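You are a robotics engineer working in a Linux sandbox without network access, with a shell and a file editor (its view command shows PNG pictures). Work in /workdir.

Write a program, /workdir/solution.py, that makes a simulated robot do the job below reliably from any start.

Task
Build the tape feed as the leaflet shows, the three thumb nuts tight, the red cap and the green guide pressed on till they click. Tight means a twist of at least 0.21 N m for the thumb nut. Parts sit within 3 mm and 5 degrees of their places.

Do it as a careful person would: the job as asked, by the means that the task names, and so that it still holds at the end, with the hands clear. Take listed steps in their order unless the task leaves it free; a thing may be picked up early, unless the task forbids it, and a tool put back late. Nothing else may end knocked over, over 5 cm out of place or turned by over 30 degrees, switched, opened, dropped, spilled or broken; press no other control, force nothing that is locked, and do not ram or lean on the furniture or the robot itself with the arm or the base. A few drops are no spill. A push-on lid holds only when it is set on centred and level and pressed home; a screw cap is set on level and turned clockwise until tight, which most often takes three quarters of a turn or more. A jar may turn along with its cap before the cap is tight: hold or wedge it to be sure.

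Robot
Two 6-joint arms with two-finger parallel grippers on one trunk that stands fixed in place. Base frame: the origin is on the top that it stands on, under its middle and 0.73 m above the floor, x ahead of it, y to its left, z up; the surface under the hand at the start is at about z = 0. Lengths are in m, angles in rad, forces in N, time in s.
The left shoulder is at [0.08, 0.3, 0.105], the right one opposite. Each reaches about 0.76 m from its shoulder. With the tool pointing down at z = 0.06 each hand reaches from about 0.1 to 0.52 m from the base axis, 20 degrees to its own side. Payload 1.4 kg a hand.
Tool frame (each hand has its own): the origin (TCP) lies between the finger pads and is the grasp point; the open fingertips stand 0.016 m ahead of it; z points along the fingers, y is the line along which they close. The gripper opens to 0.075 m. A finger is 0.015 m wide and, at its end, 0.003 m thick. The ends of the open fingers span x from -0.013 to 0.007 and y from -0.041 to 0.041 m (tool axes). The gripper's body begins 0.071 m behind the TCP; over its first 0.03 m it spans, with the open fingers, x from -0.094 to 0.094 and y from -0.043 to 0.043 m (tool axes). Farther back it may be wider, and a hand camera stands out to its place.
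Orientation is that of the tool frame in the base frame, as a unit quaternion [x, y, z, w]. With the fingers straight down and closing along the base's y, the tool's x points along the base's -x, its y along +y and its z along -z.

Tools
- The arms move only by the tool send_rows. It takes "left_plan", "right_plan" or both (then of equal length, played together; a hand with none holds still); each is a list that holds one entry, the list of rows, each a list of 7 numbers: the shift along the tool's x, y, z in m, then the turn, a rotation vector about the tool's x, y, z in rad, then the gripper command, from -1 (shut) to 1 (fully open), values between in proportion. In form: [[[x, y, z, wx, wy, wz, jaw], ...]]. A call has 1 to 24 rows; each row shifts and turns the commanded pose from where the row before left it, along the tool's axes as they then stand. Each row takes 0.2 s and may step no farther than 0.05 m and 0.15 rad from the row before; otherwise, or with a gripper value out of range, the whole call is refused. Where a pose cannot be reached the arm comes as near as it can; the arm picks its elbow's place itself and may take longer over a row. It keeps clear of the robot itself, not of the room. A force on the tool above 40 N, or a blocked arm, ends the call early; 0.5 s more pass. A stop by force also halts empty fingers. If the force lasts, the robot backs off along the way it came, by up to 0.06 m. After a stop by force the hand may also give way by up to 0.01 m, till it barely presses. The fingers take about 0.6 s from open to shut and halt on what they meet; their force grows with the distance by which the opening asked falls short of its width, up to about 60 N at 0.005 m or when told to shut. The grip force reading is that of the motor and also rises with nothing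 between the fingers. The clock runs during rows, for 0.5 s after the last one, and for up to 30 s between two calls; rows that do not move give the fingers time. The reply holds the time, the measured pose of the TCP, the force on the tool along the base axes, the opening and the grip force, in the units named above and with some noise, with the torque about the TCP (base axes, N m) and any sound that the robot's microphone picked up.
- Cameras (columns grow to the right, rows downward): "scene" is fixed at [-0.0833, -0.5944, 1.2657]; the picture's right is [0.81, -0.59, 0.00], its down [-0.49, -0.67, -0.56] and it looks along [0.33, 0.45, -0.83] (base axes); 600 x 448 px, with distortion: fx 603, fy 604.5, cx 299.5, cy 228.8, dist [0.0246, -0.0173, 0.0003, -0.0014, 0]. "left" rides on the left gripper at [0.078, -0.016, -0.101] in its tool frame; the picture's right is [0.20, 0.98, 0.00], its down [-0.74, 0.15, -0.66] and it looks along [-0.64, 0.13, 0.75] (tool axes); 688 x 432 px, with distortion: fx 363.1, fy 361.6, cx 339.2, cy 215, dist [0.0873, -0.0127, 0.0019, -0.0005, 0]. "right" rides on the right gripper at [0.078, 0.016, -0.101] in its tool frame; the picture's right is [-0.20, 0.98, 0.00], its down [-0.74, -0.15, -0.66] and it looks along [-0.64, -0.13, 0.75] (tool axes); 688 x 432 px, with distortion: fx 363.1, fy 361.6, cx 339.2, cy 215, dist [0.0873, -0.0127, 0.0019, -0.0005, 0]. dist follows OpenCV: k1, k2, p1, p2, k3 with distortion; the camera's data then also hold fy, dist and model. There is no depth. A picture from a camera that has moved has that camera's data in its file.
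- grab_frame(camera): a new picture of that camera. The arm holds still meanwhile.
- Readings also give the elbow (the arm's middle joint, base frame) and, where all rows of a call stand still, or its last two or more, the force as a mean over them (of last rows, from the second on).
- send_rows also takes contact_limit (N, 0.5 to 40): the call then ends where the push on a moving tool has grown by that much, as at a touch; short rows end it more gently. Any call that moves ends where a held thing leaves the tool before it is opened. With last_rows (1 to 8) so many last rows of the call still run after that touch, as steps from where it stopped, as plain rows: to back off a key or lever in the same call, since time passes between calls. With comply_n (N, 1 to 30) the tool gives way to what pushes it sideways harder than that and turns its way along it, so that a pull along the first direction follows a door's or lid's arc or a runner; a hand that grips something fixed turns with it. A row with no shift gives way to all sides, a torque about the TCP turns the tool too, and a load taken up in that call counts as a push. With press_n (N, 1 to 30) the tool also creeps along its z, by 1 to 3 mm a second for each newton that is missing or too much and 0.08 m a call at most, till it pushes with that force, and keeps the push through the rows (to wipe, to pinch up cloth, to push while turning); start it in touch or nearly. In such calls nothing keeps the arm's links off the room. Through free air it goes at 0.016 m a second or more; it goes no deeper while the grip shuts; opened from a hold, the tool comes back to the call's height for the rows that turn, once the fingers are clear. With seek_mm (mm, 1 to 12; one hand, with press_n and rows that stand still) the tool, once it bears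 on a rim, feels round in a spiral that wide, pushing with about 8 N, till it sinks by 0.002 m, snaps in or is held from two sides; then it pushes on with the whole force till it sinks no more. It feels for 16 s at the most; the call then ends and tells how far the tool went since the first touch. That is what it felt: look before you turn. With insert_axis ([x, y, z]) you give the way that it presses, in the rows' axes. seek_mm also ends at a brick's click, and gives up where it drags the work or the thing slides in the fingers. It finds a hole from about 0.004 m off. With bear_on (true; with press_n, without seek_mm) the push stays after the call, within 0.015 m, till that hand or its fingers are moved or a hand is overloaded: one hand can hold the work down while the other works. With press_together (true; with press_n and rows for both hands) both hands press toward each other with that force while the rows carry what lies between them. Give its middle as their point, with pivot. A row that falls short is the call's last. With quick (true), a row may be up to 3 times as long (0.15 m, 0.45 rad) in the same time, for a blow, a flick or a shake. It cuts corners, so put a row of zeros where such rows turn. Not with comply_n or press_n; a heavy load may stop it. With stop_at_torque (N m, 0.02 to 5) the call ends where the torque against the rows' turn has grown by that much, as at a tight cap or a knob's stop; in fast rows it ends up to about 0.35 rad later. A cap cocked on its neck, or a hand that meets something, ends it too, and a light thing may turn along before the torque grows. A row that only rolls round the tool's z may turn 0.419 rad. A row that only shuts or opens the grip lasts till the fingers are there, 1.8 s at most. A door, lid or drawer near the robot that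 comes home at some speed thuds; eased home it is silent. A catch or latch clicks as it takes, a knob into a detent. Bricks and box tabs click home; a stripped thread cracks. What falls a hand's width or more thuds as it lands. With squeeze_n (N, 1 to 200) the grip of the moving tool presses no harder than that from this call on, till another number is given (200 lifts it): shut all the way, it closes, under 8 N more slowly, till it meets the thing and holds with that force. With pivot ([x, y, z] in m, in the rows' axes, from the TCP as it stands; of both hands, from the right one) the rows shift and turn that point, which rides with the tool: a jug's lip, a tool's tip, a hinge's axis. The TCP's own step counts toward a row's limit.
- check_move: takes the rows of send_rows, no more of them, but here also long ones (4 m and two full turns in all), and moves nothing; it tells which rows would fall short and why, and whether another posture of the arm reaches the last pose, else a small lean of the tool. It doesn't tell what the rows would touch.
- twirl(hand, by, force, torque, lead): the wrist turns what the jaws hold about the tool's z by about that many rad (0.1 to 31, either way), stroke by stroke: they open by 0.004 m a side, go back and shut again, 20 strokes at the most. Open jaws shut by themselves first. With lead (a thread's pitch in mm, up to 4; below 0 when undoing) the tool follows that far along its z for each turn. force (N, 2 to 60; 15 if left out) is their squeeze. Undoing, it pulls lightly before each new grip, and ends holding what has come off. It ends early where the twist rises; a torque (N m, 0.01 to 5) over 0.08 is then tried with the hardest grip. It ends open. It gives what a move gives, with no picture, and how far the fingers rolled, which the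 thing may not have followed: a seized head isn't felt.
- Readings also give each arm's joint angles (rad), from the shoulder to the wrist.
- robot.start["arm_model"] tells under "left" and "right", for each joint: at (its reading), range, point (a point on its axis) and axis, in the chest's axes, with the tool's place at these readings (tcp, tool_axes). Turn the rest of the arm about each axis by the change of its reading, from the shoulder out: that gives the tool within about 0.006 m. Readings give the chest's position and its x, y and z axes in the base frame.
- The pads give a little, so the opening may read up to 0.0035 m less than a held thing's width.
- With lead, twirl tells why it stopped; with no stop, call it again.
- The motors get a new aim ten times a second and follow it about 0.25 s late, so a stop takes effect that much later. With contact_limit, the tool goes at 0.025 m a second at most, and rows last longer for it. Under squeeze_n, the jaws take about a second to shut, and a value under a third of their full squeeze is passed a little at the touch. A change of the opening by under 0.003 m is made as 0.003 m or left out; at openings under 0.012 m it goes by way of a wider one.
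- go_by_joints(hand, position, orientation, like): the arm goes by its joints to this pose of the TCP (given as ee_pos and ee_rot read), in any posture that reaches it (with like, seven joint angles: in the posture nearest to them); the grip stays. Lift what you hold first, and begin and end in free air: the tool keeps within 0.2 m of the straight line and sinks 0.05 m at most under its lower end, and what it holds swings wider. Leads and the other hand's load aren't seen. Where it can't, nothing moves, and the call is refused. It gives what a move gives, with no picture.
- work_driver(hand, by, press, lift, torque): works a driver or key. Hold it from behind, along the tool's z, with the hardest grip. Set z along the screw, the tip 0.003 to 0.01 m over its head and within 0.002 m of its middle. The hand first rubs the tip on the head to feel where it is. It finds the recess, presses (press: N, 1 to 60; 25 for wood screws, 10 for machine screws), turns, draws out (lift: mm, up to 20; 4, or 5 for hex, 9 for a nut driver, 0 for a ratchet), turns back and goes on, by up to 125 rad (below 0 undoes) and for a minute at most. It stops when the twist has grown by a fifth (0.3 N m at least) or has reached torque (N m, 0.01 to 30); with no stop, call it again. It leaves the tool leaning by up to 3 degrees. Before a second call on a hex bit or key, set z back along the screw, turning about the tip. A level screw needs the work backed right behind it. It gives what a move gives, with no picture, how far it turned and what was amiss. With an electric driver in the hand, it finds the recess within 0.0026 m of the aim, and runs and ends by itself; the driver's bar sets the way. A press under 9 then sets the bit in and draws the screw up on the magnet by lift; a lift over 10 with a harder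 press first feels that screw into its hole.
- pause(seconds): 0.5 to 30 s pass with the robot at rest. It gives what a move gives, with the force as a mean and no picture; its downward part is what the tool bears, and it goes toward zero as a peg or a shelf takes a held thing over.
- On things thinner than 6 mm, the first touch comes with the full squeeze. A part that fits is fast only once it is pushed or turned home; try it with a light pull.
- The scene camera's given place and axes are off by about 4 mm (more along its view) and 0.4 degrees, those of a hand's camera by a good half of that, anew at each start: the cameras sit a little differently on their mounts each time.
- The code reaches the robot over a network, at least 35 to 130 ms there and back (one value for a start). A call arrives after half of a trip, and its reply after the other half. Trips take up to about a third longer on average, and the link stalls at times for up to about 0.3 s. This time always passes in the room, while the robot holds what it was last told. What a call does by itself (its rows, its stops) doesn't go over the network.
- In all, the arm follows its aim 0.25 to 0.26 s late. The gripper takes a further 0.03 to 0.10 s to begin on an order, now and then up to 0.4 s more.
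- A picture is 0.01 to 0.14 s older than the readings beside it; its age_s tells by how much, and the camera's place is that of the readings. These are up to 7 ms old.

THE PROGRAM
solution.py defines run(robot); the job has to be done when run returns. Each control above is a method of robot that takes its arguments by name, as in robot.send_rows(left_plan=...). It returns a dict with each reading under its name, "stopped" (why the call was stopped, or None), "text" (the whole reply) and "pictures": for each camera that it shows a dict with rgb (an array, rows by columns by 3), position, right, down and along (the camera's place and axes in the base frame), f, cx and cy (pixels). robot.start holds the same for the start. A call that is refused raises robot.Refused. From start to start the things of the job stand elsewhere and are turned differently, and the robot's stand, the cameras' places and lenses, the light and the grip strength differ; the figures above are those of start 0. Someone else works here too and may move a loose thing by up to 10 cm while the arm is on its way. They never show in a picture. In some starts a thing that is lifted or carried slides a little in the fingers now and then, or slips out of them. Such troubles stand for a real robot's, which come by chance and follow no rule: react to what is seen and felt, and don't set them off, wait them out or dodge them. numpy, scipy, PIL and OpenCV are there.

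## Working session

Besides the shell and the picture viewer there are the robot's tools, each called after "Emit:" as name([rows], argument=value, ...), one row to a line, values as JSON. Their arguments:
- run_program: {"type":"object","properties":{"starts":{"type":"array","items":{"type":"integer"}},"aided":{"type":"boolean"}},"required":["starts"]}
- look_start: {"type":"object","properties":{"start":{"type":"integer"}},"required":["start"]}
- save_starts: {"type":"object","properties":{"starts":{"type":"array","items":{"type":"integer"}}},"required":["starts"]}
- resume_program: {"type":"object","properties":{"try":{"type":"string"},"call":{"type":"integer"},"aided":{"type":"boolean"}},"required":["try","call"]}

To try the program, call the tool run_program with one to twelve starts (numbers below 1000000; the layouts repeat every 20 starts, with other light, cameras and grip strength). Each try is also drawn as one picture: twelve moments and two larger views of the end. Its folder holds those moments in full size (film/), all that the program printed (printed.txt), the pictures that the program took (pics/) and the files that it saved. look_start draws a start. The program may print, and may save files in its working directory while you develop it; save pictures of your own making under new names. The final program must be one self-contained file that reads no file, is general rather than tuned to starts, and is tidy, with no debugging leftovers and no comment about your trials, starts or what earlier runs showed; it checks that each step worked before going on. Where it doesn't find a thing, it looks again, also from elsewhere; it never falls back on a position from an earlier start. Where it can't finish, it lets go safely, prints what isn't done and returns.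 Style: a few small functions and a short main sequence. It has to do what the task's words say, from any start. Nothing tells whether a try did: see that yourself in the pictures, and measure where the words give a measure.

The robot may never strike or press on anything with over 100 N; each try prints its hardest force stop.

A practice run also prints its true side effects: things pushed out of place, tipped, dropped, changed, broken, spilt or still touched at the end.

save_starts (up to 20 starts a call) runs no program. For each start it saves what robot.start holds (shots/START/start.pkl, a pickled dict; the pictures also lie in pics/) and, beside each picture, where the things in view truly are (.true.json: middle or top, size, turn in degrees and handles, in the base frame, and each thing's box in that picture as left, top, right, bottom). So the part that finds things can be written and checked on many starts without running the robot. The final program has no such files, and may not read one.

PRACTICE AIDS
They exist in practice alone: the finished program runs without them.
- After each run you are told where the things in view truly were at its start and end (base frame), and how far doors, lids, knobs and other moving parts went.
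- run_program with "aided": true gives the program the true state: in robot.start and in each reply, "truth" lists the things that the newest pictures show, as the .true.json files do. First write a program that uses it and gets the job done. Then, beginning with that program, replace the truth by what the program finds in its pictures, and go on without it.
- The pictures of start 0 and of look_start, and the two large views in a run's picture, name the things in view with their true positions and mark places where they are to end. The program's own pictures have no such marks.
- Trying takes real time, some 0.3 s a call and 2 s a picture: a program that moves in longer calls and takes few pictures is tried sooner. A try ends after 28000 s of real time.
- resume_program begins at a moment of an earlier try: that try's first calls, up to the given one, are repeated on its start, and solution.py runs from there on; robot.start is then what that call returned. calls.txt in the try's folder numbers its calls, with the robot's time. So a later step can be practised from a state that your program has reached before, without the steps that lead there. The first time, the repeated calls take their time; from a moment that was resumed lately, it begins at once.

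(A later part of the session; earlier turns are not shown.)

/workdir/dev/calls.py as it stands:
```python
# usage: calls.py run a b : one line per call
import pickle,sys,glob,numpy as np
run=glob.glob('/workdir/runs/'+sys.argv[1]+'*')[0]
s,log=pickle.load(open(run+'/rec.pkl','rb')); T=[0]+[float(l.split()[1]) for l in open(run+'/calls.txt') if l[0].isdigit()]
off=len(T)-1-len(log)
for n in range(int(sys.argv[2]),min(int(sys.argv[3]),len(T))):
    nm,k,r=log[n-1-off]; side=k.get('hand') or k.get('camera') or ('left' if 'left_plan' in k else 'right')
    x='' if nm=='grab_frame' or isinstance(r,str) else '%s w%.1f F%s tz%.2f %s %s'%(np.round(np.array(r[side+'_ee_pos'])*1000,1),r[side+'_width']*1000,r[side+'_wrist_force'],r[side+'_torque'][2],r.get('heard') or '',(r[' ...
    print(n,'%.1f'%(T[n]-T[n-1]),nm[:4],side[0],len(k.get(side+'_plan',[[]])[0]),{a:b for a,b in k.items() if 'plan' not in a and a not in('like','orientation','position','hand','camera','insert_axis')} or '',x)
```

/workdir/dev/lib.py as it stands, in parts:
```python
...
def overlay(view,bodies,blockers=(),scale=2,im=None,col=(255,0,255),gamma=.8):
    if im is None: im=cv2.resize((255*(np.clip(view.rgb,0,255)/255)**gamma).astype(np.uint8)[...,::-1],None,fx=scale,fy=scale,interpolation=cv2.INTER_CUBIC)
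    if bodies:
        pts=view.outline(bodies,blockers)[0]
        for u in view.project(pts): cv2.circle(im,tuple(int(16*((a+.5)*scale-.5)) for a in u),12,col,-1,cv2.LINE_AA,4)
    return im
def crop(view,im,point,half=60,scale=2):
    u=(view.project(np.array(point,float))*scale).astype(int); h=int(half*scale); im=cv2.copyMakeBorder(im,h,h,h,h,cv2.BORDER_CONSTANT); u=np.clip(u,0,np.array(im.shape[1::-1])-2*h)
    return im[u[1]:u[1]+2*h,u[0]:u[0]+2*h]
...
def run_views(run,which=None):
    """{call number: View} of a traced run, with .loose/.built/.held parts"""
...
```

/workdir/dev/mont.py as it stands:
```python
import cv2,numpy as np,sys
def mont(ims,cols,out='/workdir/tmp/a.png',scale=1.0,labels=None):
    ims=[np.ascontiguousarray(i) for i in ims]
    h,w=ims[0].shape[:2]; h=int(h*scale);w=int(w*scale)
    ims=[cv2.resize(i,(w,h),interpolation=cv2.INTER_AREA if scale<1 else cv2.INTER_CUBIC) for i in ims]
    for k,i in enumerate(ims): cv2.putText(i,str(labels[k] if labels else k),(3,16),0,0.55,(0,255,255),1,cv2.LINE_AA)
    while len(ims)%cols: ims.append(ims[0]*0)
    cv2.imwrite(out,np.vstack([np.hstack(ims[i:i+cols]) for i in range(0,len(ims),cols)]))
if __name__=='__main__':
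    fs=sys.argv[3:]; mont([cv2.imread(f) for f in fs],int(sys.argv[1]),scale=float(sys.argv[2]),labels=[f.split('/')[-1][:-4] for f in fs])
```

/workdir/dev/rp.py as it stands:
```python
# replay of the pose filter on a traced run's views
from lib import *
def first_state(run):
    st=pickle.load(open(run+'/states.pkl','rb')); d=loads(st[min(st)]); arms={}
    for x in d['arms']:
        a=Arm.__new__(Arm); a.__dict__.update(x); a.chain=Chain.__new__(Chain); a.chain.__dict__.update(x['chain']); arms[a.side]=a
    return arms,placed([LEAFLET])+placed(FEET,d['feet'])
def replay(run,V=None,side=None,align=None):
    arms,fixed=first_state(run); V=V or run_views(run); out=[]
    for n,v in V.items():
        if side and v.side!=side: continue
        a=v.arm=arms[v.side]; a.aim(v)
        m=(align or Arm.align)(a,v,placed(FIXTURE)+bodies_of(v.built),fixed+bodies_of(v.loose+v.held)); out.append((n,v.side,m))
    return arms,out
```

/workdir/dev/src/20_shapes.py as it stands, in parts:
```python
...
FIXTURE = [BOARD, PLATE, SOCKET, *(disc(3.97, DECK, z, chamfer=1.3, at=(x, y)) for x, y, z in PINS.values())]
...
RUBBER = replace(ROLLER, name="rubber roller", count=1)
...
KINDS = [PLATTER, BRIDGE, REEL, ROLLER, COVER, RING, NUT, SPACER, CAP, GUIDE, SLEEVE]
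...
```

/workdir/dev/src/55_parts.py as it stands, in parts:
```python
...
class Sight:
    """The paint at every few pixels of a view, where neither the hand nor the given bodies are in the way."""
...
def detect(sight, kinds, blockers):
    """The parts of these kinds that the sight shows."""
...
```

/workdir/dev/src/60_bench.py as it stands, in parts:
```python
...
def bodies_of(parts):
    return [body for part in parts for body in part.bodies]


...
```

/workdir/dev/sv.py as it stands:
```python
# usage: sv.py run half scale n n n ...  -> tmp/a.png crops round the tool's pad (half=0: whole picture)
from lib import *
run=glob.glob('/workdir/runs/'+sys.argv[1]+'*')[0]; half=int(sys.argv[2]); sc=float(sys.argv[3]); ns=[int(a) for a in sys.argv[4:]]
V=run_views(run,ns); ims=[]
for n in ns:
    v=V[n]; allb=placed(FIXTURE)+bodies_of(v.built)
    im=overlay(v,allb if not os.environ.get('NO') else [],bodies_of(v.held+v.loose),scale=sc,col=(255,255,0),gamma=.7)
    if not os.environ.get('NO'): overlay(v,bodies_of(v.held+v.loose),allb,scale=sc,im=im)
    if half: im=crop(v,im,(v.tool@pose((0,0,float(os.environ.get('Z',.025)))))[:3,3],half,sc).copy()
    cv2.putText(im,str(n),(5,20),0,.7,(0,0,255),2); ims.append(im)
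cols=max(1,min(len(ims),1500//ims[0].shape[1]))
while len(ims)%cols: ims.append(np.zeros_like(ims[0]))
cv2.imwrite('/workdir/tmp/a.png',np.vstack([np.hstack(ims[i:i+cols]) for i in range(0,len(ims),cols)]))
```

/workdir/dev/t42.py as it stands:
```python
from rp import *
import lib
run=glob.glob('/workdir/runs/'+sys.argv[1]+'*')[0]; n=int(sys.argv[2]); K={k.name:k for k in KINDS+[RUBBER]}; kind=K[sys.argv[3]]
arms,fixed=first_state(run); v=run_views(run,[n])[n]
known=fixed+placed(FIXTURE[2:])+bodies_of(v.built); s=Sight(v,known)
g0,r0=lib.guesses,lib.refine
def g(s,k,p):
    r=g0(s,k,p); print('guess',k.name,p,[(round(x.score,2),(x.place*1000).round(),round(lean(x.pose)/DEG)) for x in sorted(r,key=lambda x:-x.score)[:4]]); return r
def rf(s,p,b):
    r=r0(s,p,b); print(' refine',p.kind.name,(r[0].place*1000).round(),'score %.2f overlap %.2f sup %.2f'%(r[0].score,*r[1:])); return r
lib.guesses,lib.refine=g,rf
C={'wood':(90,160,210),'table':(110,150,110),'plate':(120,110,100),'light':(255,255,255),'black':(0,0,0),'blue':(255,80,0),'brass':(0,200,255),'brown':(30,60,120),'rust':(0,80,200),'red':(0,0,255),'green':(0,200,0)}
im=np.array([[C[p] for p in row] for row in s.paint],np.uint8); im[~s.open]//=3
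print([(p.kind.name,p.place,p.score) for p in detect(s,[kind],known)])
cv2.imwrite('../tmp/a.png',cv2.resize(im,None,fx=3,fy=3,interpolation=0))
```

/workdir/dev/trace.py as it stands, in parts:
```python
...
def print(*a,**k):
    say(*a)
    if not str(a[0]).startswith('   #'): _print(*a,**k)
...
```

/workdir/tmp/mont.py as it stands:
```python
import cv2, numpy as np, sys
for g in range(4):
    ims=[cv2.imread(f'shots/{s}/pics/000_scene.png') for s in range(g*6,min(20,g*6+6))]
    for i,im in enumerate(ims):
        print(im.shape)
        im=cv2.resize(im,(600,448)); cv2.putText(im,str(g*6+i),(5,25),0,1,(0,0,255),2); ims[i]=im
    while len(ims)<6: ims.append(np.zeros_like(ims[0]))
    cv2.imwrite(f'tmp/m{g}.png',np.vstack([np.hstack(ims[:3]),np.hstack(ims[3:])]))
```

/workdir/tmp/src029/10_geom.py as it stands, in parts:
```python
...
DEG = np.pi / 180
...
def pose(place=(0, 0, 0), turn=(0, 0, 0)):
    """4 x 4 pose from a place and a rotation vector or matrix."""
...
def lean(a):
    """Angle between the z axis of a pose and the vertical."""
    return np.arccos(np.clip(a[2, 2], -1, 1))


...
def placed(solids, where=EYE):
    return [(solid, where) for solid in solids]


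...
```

```bash
cd /workdir; for r in runs/030_*; do echo "== $r"; grep -a -v "align\|settle" $r/log.txt | cut -c1-190 | head -70; done
```

```text
== runs/030_start142
attitude flat 
#30 t44 wall65 green guide cost 9.0 right at [-100. -424.] yaw 101 lean 35 lift 4.8 op 42 sl 0.15 | at [ -50. -320.] yaw -30 lean 52 lift 0.0 op 33 sl 0.42 SPARE 
  close: moved [0. 0. 0.] score 0.75 lift 4.8 op 42 true?
setback the green guide is not in the fingers
cpu 18 wall 87
== runs/030_start144
attitude flat 
#30 t43 wall64 green guide cost 6.0 right at [  72. -452.] yaw 5 lean 50 lift 0.6 op 42 sl 0.54 | at [-150. -320.] yaw -90 lean 38 lift 0.0 op 33 sl 0.28 SPARE 
  close: moved [0. 0. 0.] score 0.76 lift 0.6 op 42 true?
  #39 gripped: w 25.2 hold-nominal [ 0.  -3.2  2.5]
     in hand [-0.4  0.   2.6] [ 1.2  4.4 -0.9] sup 0.68 true?
  #45 lower to 0.0 [1.4 1.1 2.7] F [1.4, -0.4, 0.7] w 25.2
  #47 PEER [-150. -320.    0.] 20
seen up score 0.78 [2.7 3.4 0.1] true?
attitude up true?
#50 t104 wall136 green guide cost 29.6 right at [-147. -317.] yaw 1 lean 22 lift 0.0 op 34 sl 0.28 | at [ -50. -200.] yaw -10 lean 52 lift 0.0 op 25 sl 0.64 SPARE 
  close: moved [-0.9 -0.4  0.2] score 0.80 lift 0.0 op 34 true?
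  #56 gripped: w 17.3 hold-nominal [ 0.1  0.  -0.6]
     in hand [0.9 0.1 1.1] [ 0.6 -2.5  0.2] sup 0.61 true?
  #62 lower to 0.0 [1.1 0.2 1.7] F [-0.8, -0.6, 0.1] w 17.3
  #64 PEER [ -50. -200.    0.] 20
seen edge score 0.63 [-7.5  1.8 -0.4] true?
attitude edge true?
#67 t151 wall180 green guide cost 6.4 right at [ -58. -198.] yaw -9 lean 55 lift 1.6 op 34 sl 0.59 | at [-170. -260.] yaw -80 lean 38 lift 0.0 op 25 sl 0.28 SPARE 
  close: moved [ 2.9 -0.7  0. ] score 0.64 lift 0.5 op 34 true?
  #73 gripped: w 17.3 hold-nominal [-0.9 -0.   0.1]
     in hand [ 0.8 -0.3 -0.3] [-0.   1.4 -0.7] sup 0.69 true?
  #79 lower to 0.0 [-1.3  0.1  0.1] F [0.6, 0.3, 0.3] w 17.3
#81 t188 wall212 green guide cost 0.4 right at [-170. -260.] yaw 10 lean 8 lift 0.0 op 42 sl 0.60 | at [   0. -152.] yaw 90 lean 8 lift 0.0 op 33 sl 0.30  
Trying anew: the green guide does not lie as expected.
#84 t195 wall224 green guide cost 7.0 left at [-176. -226.] yaw -80 lean 48 lift 0.0 op 34 sl 0.64 | at [ -50. -260.] yaw -160 lean 45 lift 0.0 op 25 sl 0.21 SPARE 
  close: moved [-0.9 -1.5 -0.1] score 0.74 lift 0.0 op 34 true?
  #98 gripped: w 17.3 hold-nominal [-1.4  0.   1.5]
     in hand [-0.4 -0.1 -0.3] [-0.5  1.5 -0. ] sup 0.78 true?
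  #105 lower to 0.0 [ 0.7 -0.4  3. ] F [-0.4, 3.3, -0.5] w 17.3
#107 t256 wall280 green guide cost 0.4 left at [ -50. -260.] yaw -70 lean 15 lift 0.0 op 42 sl 0.48 | at [   0. -152.] yaw -90 lean 15 lift 0.0 op 33 sl 0.51  
Trying anew: the green guide does not lie as expected.
  #110 PEER [ -50.  -260.     9.2] 0
  #113 PEER [-130. -300.    0.] 0
#116 t273 wall314 green guide cost 31.6 left at [ -24. -252.] yaw -160 lean 3 lift 0.0 op 34 sl 0.15 | at [-150.    0.] yaw 30 lean 15 lift 0.0 op 25 sl 0.53 SPARE 
  close: moved [0. 0. 0.] score 0.61 lift 0.0 op 34 true?
  #125 gripped: w 17.3 hold-nominal [ 1.   0.  -0.8]
     in hand [0.6 0.2 0.6] [ 0.  -0.3  0.2] sup 0.68 true?
  #132 lower to 0.0 [ 0.1 -0.3 -1.1] F [0.3, -0.4, 0.0] w 17.3
#134 t327 wall368 green guide cost 5.5 right at [-150.    0.] yaw 30 lean 52 lift 0.3 op 34 sl 0.82 | at [-170. -260.] yaw -80 lean 38 lift 0.0 op 25 sl 0.28 SPARE 
  close: moved [0. 0. 0.] score 0.60 lift 0.3 op 34 true?
  #144 gripped: w 17.3 hold-nominal [0.2 0.  0.7]
     in hand [-6.1 -0.1  3.2] [-0.2 -0.8 -0. ] sup 0.88 true?
     in hand [ 0.2 -0.1 -0.4] [-0.1 -0.1  0. ] sup 0.93 true?
  #154 lower to 0.0 [ 0.6 -0.6  1.3] F [-0.2, 0.2, 0.5] w 17.3
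#156 t382 wall417 green guide cost 0.9 left at [-170. -260.] yaw 10 lean 8 lift 0.0 op 42 sl 0.34 | at [   0. -152.] yaw -90 lean 8 lift 0.0 op 33 sl 0.36  
  close: moved [ 1.7  1.4 -0. ] score 0.75 lift 0.0 op 42 true?
  #166 gripped: w 25.0 hold-nominal [ 0.   0.4 -2.3]
     in hand [-0.7  0.1 -0.1] [-0.3  0.1  0.4] sup 0.78 true?
  #177 SPIRAL False [  4.3 -13.2  -2.3]
     in hand [-0.7  0.1 -0. ] [-0.3  0.1  0.3] sup 0.82 true?
  #186 SPIRAL True [ 0.7 -1.8 -8.9]
     in hand [-0.6 -0.1 -0.1] [0.2 0.4 0.2] sup 0.59 true?
   #188 send_rows {'heard': 'snap'}
  #189 press (28, 12) {} None [ 0.1  1.2 -1.2] F [2.6, -1.4, 1.2]
  #192 seat [-0.1 -0.1  0.5] lean 0.9 sup 0.75 true?
True
cpu 117 wall 507
== runs/030_start146
attitude flat 
#30 t45 wall69 green guide cost 5.5 right at [ -22. -344.] yaw 48 lean 52 lift 3.7 op 42 sl 0.24 | at [-170. -360.] yaw -70 lean 38 lift 1.1 op 33 sl 0.43 SPARE 
  close: moved [1.3 0.2 0.6] score 0.68 lift 3.4 op 42 true?
  #38 gripped: w 25.1 hold-nominal [ 0.  -2.2 -0.8]
     in hand [-1.7 -0.3  0.8] [-1.1  0.9 -0.9] sup 0.74 est-true [-0.4 -1.1  0.1] tilt 2/1
  #44 lower to 1.1 [-0.9  0.5 -1. ] F [-1.0, 0.7, -0.3] w 25.1
  #46 PEER [-170. -360.    0.] 20
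seen up score 0.78 [-1.6  1.7 -0.2] est-true [-0.6 -2.3 -0.2] tilt 0/0
attitude up est-true [-0.6 -2.3 -0.2] tilt 0/0
#49 t106 wall127 green guide cost 29.4 right at [-172. -358.] yaw 20 lean 30 lift 0.0 op 34 sl 0.28 | at [ -50. -320.] yaw -30 lean 52 lift 0.0 op 25 sl 0.59 SPARE 
  close: moved [-0.   2.   0.3] score 0.74 lift 0.0 op 34 est-true [-0.7 -0.3  0.1] tilt 0/0
  #55 gripped: w 17.4 hold-nominal [ 1.3 -0.   0.3]
     in hand [-1.1 -0.1  0.3] [-0.5  1.5 -0.5] sup 0.79 est-true [ 2.1 -1.3  0.1] tilt 80/82
  #61 lower to 0.0 [-0.4  0.  -0.3] F [0.1, -0.2, -0.3] w 17.4
  #63 PEER [ -50. -320.    0.] 20
cpu 42 wall 167
== runs/030_start148
attitude flat 
#30 t44 wall66 green guide cost 7.1 right at [  42. -441.] yaw -30 lean 22 lift 0.0 op 42 sl 0.16 | at [ -50. -200.] yaw 90 lean 52 lift 0.0 op 33 sl 0.39 SPARE 
  close: moved [ 0.2  0.4 -0. ] score 0.78 lift 0.0 op 42 true?
  #37 gripped: w 24.6 hold-nominal [-0.  -2.8 -0.6]
     in hand [ 0.6 -0.  -0.6] [ 0.6 -1.   0.8] sup 0.54 true?
  #44 lower to 0.0 [-0.  -0.3 -0.1] F [-1.1, -0.2, -0.1] w 24.6
  #46 PEER [ -50. -200.    0.] 20
seen flat score 0.63 [-0.6  9.1 -9.1] true?
attitude flat true?
#49 t98 wall127 green guide cost 29.4 left at [ -51. -191.] yaw -91 lean 22 lift 0.5 op 42 sl 0.83 | at [110. 100.] yaw 30 lean 23 lift 0.4 op 33 sl 0.81 SPARE 
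  close: moved [ 0.3 -0.9 -0.2] score 0.60 lift 0.7 op 42 true?
  #59 gripped: w 24.9 hold-nominal [-0.  -2.5  0.3]
     in hand [-0.4  0.3 -0.2] [ 0.9 -0.1 -0.6] sup 0.65 true?
  #66 lower to 0.4 [-1.1  0.7 -1.3] F [-2.4, 0.8, -0.6] w 24.9
  #68 PEER [110. 100.   0.] 20
seen flat score 0.75 [-2.  -0.9 -0.4] true?
attitude flat true?
#71 t165 wall189 green guide cost 29.2 left at [108.  99.] yaw 30 lean 15 lift 0.3 op 42 sl 0.70 | at [130.  20.] yaw 10 lean 15 lift 0.0 op 33 sl 0.67 SPARE 
  close: moved [0. 0. 0.] score 0.67 lift 0.3 op 42 true?
  #78 gripped: w 24.9 hold-nominal [-0.  -1.1  0.2]
     in hand [-0.1  0.2  0.7] [ 0.7  0.2 -0.2] sup 0.76 true?
  #84 lower to 0.0 [-0.4  0.9  0.4] F [-0.4, -0.4, -0.4] w 24.9
  #86 PEER [130.  20.   0.] 20
seen flat score 0.79 [-1.6  0.5 -0.4] true?
attitude flat true?
#89 t205 wall228 green guide cost 29.1 left at [128.  20.] yaw 10 lean 15 lift 0.3 op 42 sl 0.67 | at [110. 100.] yaw 10 lean 15 lift 0.0 op 33 sl 0.77 SPARE 
  close: moved [ 0.   0.9 -0.3] score 0.79 lift 0.5 op 42 true?
  #96 gripped: w 24.9 hold-nominal [ 0.  -0.3  0.5]
     in hand [-0.5  0.2  0.5] [ 0.5  0.3 -0.2] sup 0.75 true?
  #102 lower to 0.0 [-0.3  0.9 -0. ] F [-1.6, 1.0, -0.4] w 24.9
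  #104 PEER [110. 100.   0.] 20
seen flat score 0.79 [-1.7 -0.6 -0.4] true?
attitude flat true?
#107 t241 wall267 green guide cost 29.2 left at [108.  99.] yaw 10 lean 15 lift 0.3 op 42 sl 0.76 | at [130.  20.] yaw -30 lean 15 lift 0.0 op 33 sl 0.73 SPARE 
  close: moved [ 0.   0.6 -0.3] score 0.73 lift 0.6 op 42 true?
  #113 gripped: w 24.9 hold-nominal [-0.  -0.1 -0.8]
     in hand [ 0.1  0.  -0.6] [ 0.7  2.2 -0.5] sup 0.81 true?
  #119 lower to 0.0 [-0.6  0.3  1.1] F [1.3, -1.2, 1.6] w 24.9
  #121 PEER [130.  20.   0.] 20
seen flat score 0.77 [ 0.1  0.7 -0.4] true?
attitude flat true?
#124 t277 wall307 green guide cost 29.1 left at [130.  21.] yaw -30 lean 22 lift 0.8 op 42 sl 0.93 | at [110. 100.] yaw -30 lean 23 lift 0.4 op 33 sl 0.97 SPARE 
  close: moved [ 0.1 -0.2 -0.4] score 0.83 lift 1.2 op 42 true?
  #131 gripped: w 24.9 hold-nominal [ 0.  -2.6  1.1]
     in hand [ 0.1  0.2 -0.4] [ 0.8  0.1 -0.1] sup 0.73 true?
  #137 lower to 0.4 [-0.7 -0.   0.1] F [-1.4, 0.8, 0.2] w 24.9
  #139 PEER [110. 100.   0.] 20
seen flat score 0.71 [-2.1  0.9 -0.4] true?
attitude flat true?
#142 t314 wall342 green guide cost 6.5 left at [108. 101.] yaw -30 lean 30 lift 1.2 op 42 sl 0.81 | at [ -50. -200.] yaw -170 lean 45 lift 0.0 op 33 sl 0.42 SPARE 
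  close: moved [ 0.2  0.6 -0.1] score 0.77 lift 1.3 op 42 true?
  #149 gripped: w 24.9 hold-nominal [-0.  -2.1 -0.9]
     in hand [-0.1 -0.1 -1. ] [ 0.1  1.5 -0.2] sup 0.80 true?
  #156 lower to 0.0 [-0.7  0.5  1.6] F [-0.5, 1.4, -0.6] w 24.9
  #158 PEER [ -50. -200.    0.] 20
seen flat score 0.81 [19.1  1.5 -9.2] true?
attitude flat true?
#161 t357 wall385 green guide cost 8.6 right at [ -31. -198.] yaw 10 lean 22 lift 6.1 op 36 sl 0.20 | at [110.  40.] yaw 90 lean 52 lift 0.0 op 33 sl 0.88 SPARE 
  close: moved [-0.2  0.5  0. ] score 0.80 lift 6.1 op 36 true?
  #171 gripped: w 24.6 hold-nominal [ 0.  -7.   0.7]
     in hand [-1.6 -0.4  2.9] [ 1.2 -2.7  0.6] sup 0.61 true?
  #177 lower to 0.0 [-1.1 -1.6  1. ] F [-1.9, -1.2, -1.0] w 24.6
  #179 PEER [110.  40.   0.] 20
seen flat score 0.89 [-2.7 22.  -9.2] true?
#186 t424 wall442 green guide cost 5.1 left at [107.  62.] yaw -89 lean 45 lift 1.3 op 42 sl 0.63 | at [ -50. -200.] yaw -170 lean 45 lift 0.0 op 33 sl 0.42 SPARE 
  close: moved [-0.1  0.9 -0.1] score 0.80 lift 1.4 op 42 true?
  #192 gripped: w 24.9 hold-nominal [-0.  -0.9 -1.3]
     in hand [0.4 0.1 2.8] [ 0.4  8.1 -0.1] sup 0.64 true?
     in hand [ 0.6 -0.  -0.7] [-0.   0.8 -0.4] sup 0.71 true?
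  #202 lower to 0.0 [-0.   0.2  0.8] F [0.3, 1.3, 2.1] w 24.9
```

```bash
cd /workdir/dev; export OMP_NUM_THREADS=1 OPENBLAS_NUM_THREADS=1; python3 calls.py 030_start142 30 40; python3 t42.py 030_start146 66 "green guide"; cp ../tmp/a.png ../tmp/b.png; python3 sv.py 030_start146 0 1 66
```

```text
30 4.2 send r 18  [ 278.3 -555.9  187.6] w0.0 F[0.4, -0.7, 0.3] tz0.02  
31 16.0 go_b r 0  [ 278.4 -555.7  187.5] w0.0 F[-0.5, -0.5, -0.5] tz0.03  
32 6.2 send r 24  [ 347.4 -305.4  146.1] w41.4 F[-0.1, -0.2, 0.9] tz0.00  
33 4.8 send r 21  [ 215.9 -312.2  138.4] w41.4 F[0.8, 0.4, 0.4] tz0.00  
34 0.1 grab r 0  
35 3.7 send r 11  [ 219.8 -326.    56.3] w41.4 F[-0.4, 0.3, 0.3] tz0.02  
36 2.4 send r 9  [ 218.  -327.8   55.2] w41.4 F[-0.2, 0.3, -1.2] tz0.00  
37 1.8 send r 6  [ 230.8 -322.9   24.7] w41.4 F[-1.1, 1.2, -0.1] tz-0.03  
38 1.3 send r 2 {'squeeze_n': 55} [ 230.1 -322.7   23.7] w0.0 F[-0.2, -0.6, 0.2] tz0.03  
39 1.7 send r 4  [ 229.8 -322.9   23.4] w32.9 F[-0.1, -0.9, -0.6] tz0.01  
guess green guide [310. 103.] [(np.float64(0.77), array([ -60., -319.,   22.]), 90), (np.float64(0.74), array([ -62., -318.,   22.]), 108), (np.float64(0.74), array([ -62., -314.,   27.]), 180), (np.float64(0.73), array([ -62., -317.,   22.]), 90)]
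 refine green guide [ -59. -319.   22.] score 0.41 overlap 0.79 sup 0.24
 refine green guide [ -62. -319.   22.] score 0.36 overlap 0.71 sup 0.21
 refine green guide [ -62. -314.   27.] score 0.36 overlap 0.69 sup 0.23
 refine green guide [ -62. -316.   22.] score 0.36 overlap 0.74 sup 0.19
 refine green guide [ -59. -320.   22.] score 0.40 overlap 0.72 sup 0.30
 refine green guide [ -58. -318.   22.] score 0.46 overlap 0.73 sup 0.39
guess green guide [343. 139.] [(np.float64(0.78), array([ -60., -319.,   22.]), 90), (np.float64(0.75), array([ -62., -316.,   22.]), 90), (np.float64(0.74), array([ -62., -318.,   22.]), 108), (np.float64(0.74), array([ -62., -313.,   27.]), 180)]
 refine green guide [ -61. -318.   22.] score 0.37 overlap 0.70 sup 0.25
 refine green guide [ -63. -315.   22.] score 0.35 overlap 0.70 sup 0.21
 refine green guide [ -62. -319.   22.] score 0.36 overlap 0.71 sup 0.21
 refine green guide [ -63. -313.   27.] score 0.36 overlap 0.74 sup 0.19
 refine green guide [ -58. -318.   22.] score 0.44 overlap 0.72 sup 0.37
 refine green guide [ -59. -320.   22.] score 0.42 overlap 0.73 sup 0.32
[]
```

View /workdir/tmp/a.png

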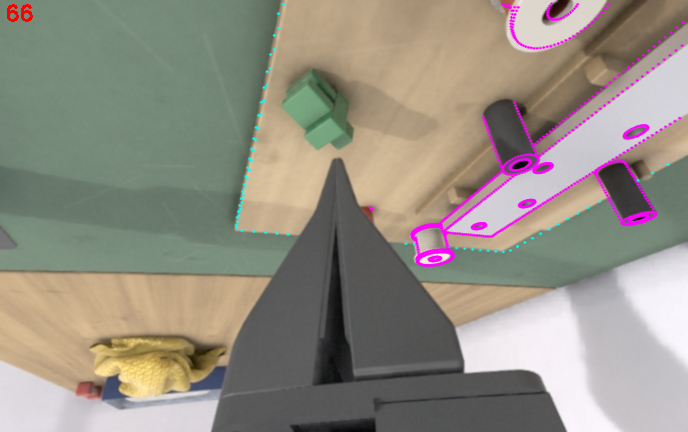

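```bash
cd /workdir/dev; export OMP_NUM_THREADS=1 OPENBLAS_NUM_THREADS=1; cat > t54.py <<'EOF'
# overlay of best fits: t54.py run n kind
from rp import *
import lib
ims=[]
K={k.name:k for k in KINDS+[RUBBER]}; kind=K[sys.argv[1]]
for a in sys.argv[2:]:
    r,n=a.split(':'); n=int(n); run=glob.glob('/workdir/runs/'+r+'*')[0]
    arms,fixed=first_state(run); v=run_views(run,[n])[n]
    known=fixed+placed(FIXTURE[2:])+bodies_of(v.built); s=Sight(v,known); R=[]; r0=refine
    def rf(s,p,b): r=r0(s,p,b); R.append(r); return r
    lib.refine=rf; detect(s,[kind],known); lib.refine=r0
    R.sort(key=lambda r:-r[0].score)
    old=[p for p in v.loose if p.kind is kind]
    at=(R[0][0] if R else old[0]).place
    ims.append(crop(v,overlay(v,[],scale=4),at,50,4))
    ims.append(crop(v,overlay(v,bodies_of(old),scale=4),at,50,4))
    for r in R[:2]:
        print(a,r[0].place*1000,lean(r[0].pose)/DEG,r[0].pose[2,:3],'score %.2f ov %.2f sup %.2f'%(r[0].score,*r[1:])); ims.append(crop(v,overlay(v,r[0].bodies,scale=4),at,50,4))
    ims+=[ims[-1]*0]*(-len(ims)%4)
cv2.imwrite('../tmp/a.png',np.vstack([np.hstack(ims[i:i+4]) for i in range(0,len(ims),4)]))
EOF
python3 t54.py "green guide" 030_start146:66 030_start142:34 030_start144:66
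```

```text
030_start146:66 [ -58.32 -318.35   22.03] 107.97290093328789 [ 0.95 -0.   -0.31] score 0.46 ov 0.73 sup 0.39
030_start146:66 [ -58.48 -318.42   22.08] 107.951978751322 [ 0.95 -0.   -0.31] score 0.44 ov 0.72 sup 0.37
030_start142:34 [ -97.97 -422.37   11.74] 95.2614730809434 [-0.27  0.96 -0.09] score 0.63 ov 0.79 sup 0.80
030_start142:34 [ -97.8  -422.31   13.69] 95.06284181383026 [-0.36  0.93 -0.09] score 0.60 ov 0.76 sup 0.80Traceback (most recent call last):
  File "/workdir/dev/t54.py", line 8, in <module>
    arms,fixed=first_state(run); v=run_views(run,[n])[n]
                                   ~~~~~~~~~~~~~~~~~~^^^
KeyError: 66
```

View /workdir/tmp/a.png

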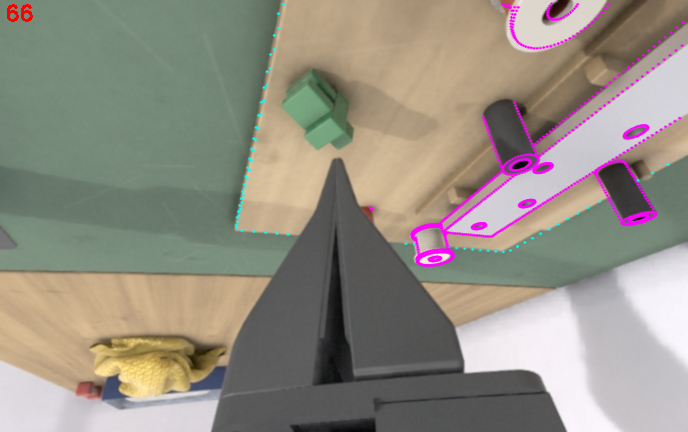

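```bash
cd /workdir/dev; export OMP_NUM_THREADS=1 OPENBLAS_NUM_THREADS=1; grep -a "align" ../runs/030_start144/log.txt | head -12 | cut -c1-14 | tr '\n' ' '; python3 t54.py "green guide" 030_start146:66 030_start142:34 030_start144:67
```

```text
  #34 align [    #43 align [    #50 align [-   #53 align [    #60 align [-   #67 align [-   #70 align [    #77 align [-   #84 align [    #91 align [    #94 align [    #103 align [ 030_start146:66 [ -58.32 -318.35   22.03] 107.97290093328789 [ 0.95 -0.   -0.31] score 0.46 ov 0.73 sup 0.39
030_start146:66 [ -58.48 -318.42   22.08] 107.951978751322 [ 0.95 -0.   -0.31] score 0.44 ov 0.72 sup 0.37
030_start142:34 [ -97.97 -422.37   11.74] 95.2614730809434 [-0.27  0.96 -0.09] score 0.63 ov 0.79 sup 0.80
030_start142:34 [ -97.8  -422.31   13.69] 95.06284181383026 [-0.36  0.93 -0.09] score 0.60 ov 0.76 sup 0.80
030_start144:67 [ -57.52 -198.2    21.8 ] 107.89870710244381 [ 0.95 -0.   -0.31] score 0.63 ov 0.76 sup 0.68
030_start144:67 [ -58.43 -198.27   22.17] 90.01464485605173 [ 1.  0. -0.] score 0.43 ov 0.80 sup 0.26
```

View /workdir/tmp/a.png

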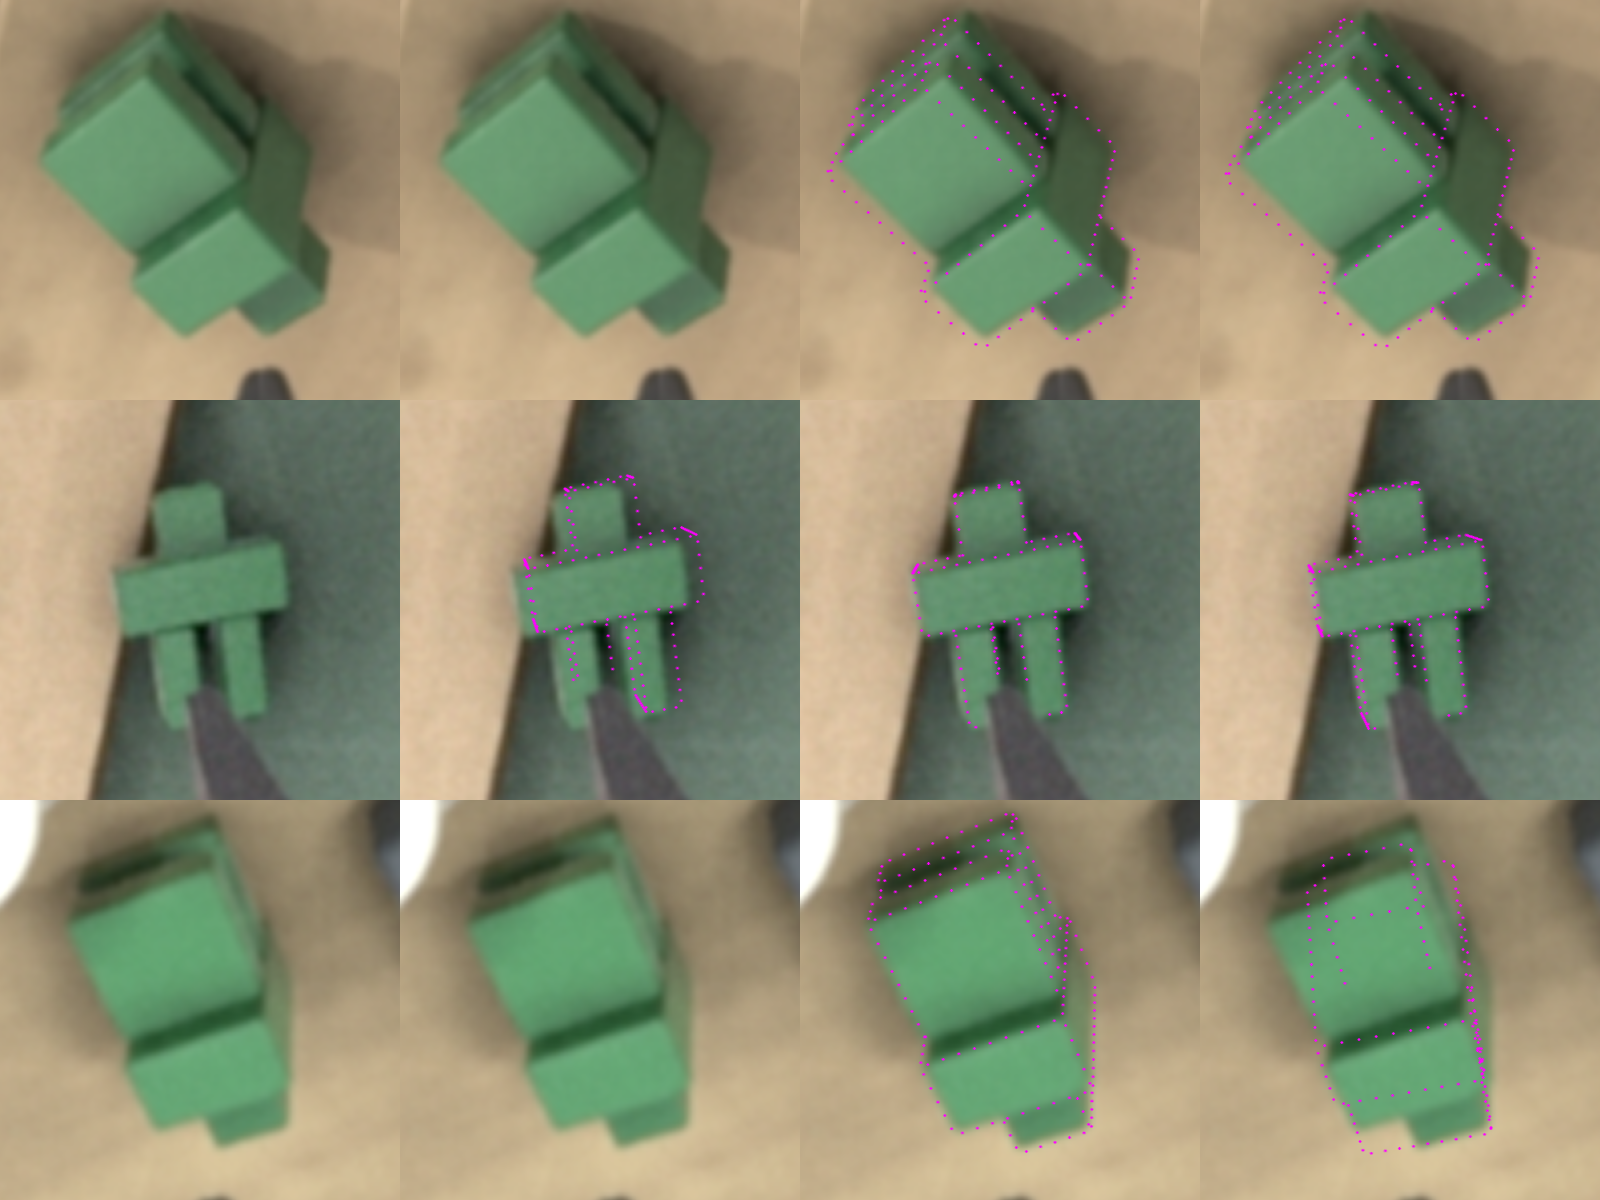

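```bash
cd /workdir; ls runs/030_start142/film runs/030_start142/pics | head -50; grep -a -v PEER runs/030_start142/log.txt | cut -c1-200; cd dev; python3 - <<'EOF'
import cv2,glob,numpy as np
f=sorted(glob.glob('/workdir/runs/030_start142/film/*'))
print(f, cv2.imread(f[0]).shape)
EOF
```

```text
runs/030_start142/film:
00_0s.png
01_7s.png
02_13s.png
03_18s.png
04_24s.png
05_30s.png
06_44s.png
07_60s.png
08_66s.png
09_75s.png
10_80s.png
11_84s.png

runs/030_start142/pics:
000_left.json
000_left.png
000_right.json
000_right.png
000_scene.json
000_scene.png
008_left.json
008_left.png
010_left.json
010_left.png
013_left.json
013_left.png
015_left.json
015_left.png
017_left.json
017_left.png
020_left.json
020_left.png
022_left.json
022_left.png
026_right.json
026_right.png
028_right.json
028_right.png
031_right.json
031_right.png
033_right.json
033_right.png
035_right.json
035_right.png
043_right.json
043_right.png
attitude flat 
#30 t44 wall65 green guide cost 9.0 right at [-100. -424.] yaw 101 lean 35 lift 4.8 op 42 sl 0.15 | at [ -50. -320.] yaw -30 lean 52 lift 0.0 op 33 sl 0.42 SPARE 
  #34 align [ 0.3 -1.  -1.6  6.2  5.7 -0.3] sup 0.71 len 448
  close: moved [0. 0. 0.] score 0.75 lift 4.8 op 42 true?
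     settle x2 [-0.6 -0.7 -1.1] bias [-0.1 -3.9 -0.9  3.8  0.3  0.1]
setback the green guide is not in the fingers
cpu 18 wall 87
['/workdir/runs/030_start142/film/00_0s.png', '/workdir/runs/030_start142/film/01_7s.png', '/workdir/runs/030_start142/film/02_13s.png', '/workdir/runs/030_start142/film/03_18s.png', '/workdir/runs/030_start142/film/04_24s.png', '/workdir/runs/030_start142/film/05_30s.png', '/workdir/runs/030_start142/film/06_44s.png', '/workdir/runs/030_start142/film/07_60s.png', '/workdir/runs/030_start142/film/08_66s.png', '/workdir/runs/030_start142/film/09_75s.png', '/workdir/runs/030_start142/film/10_80s.png', '/workdir/runs/030_start142/film/11_84s.png'] (400, 640, 3)
```

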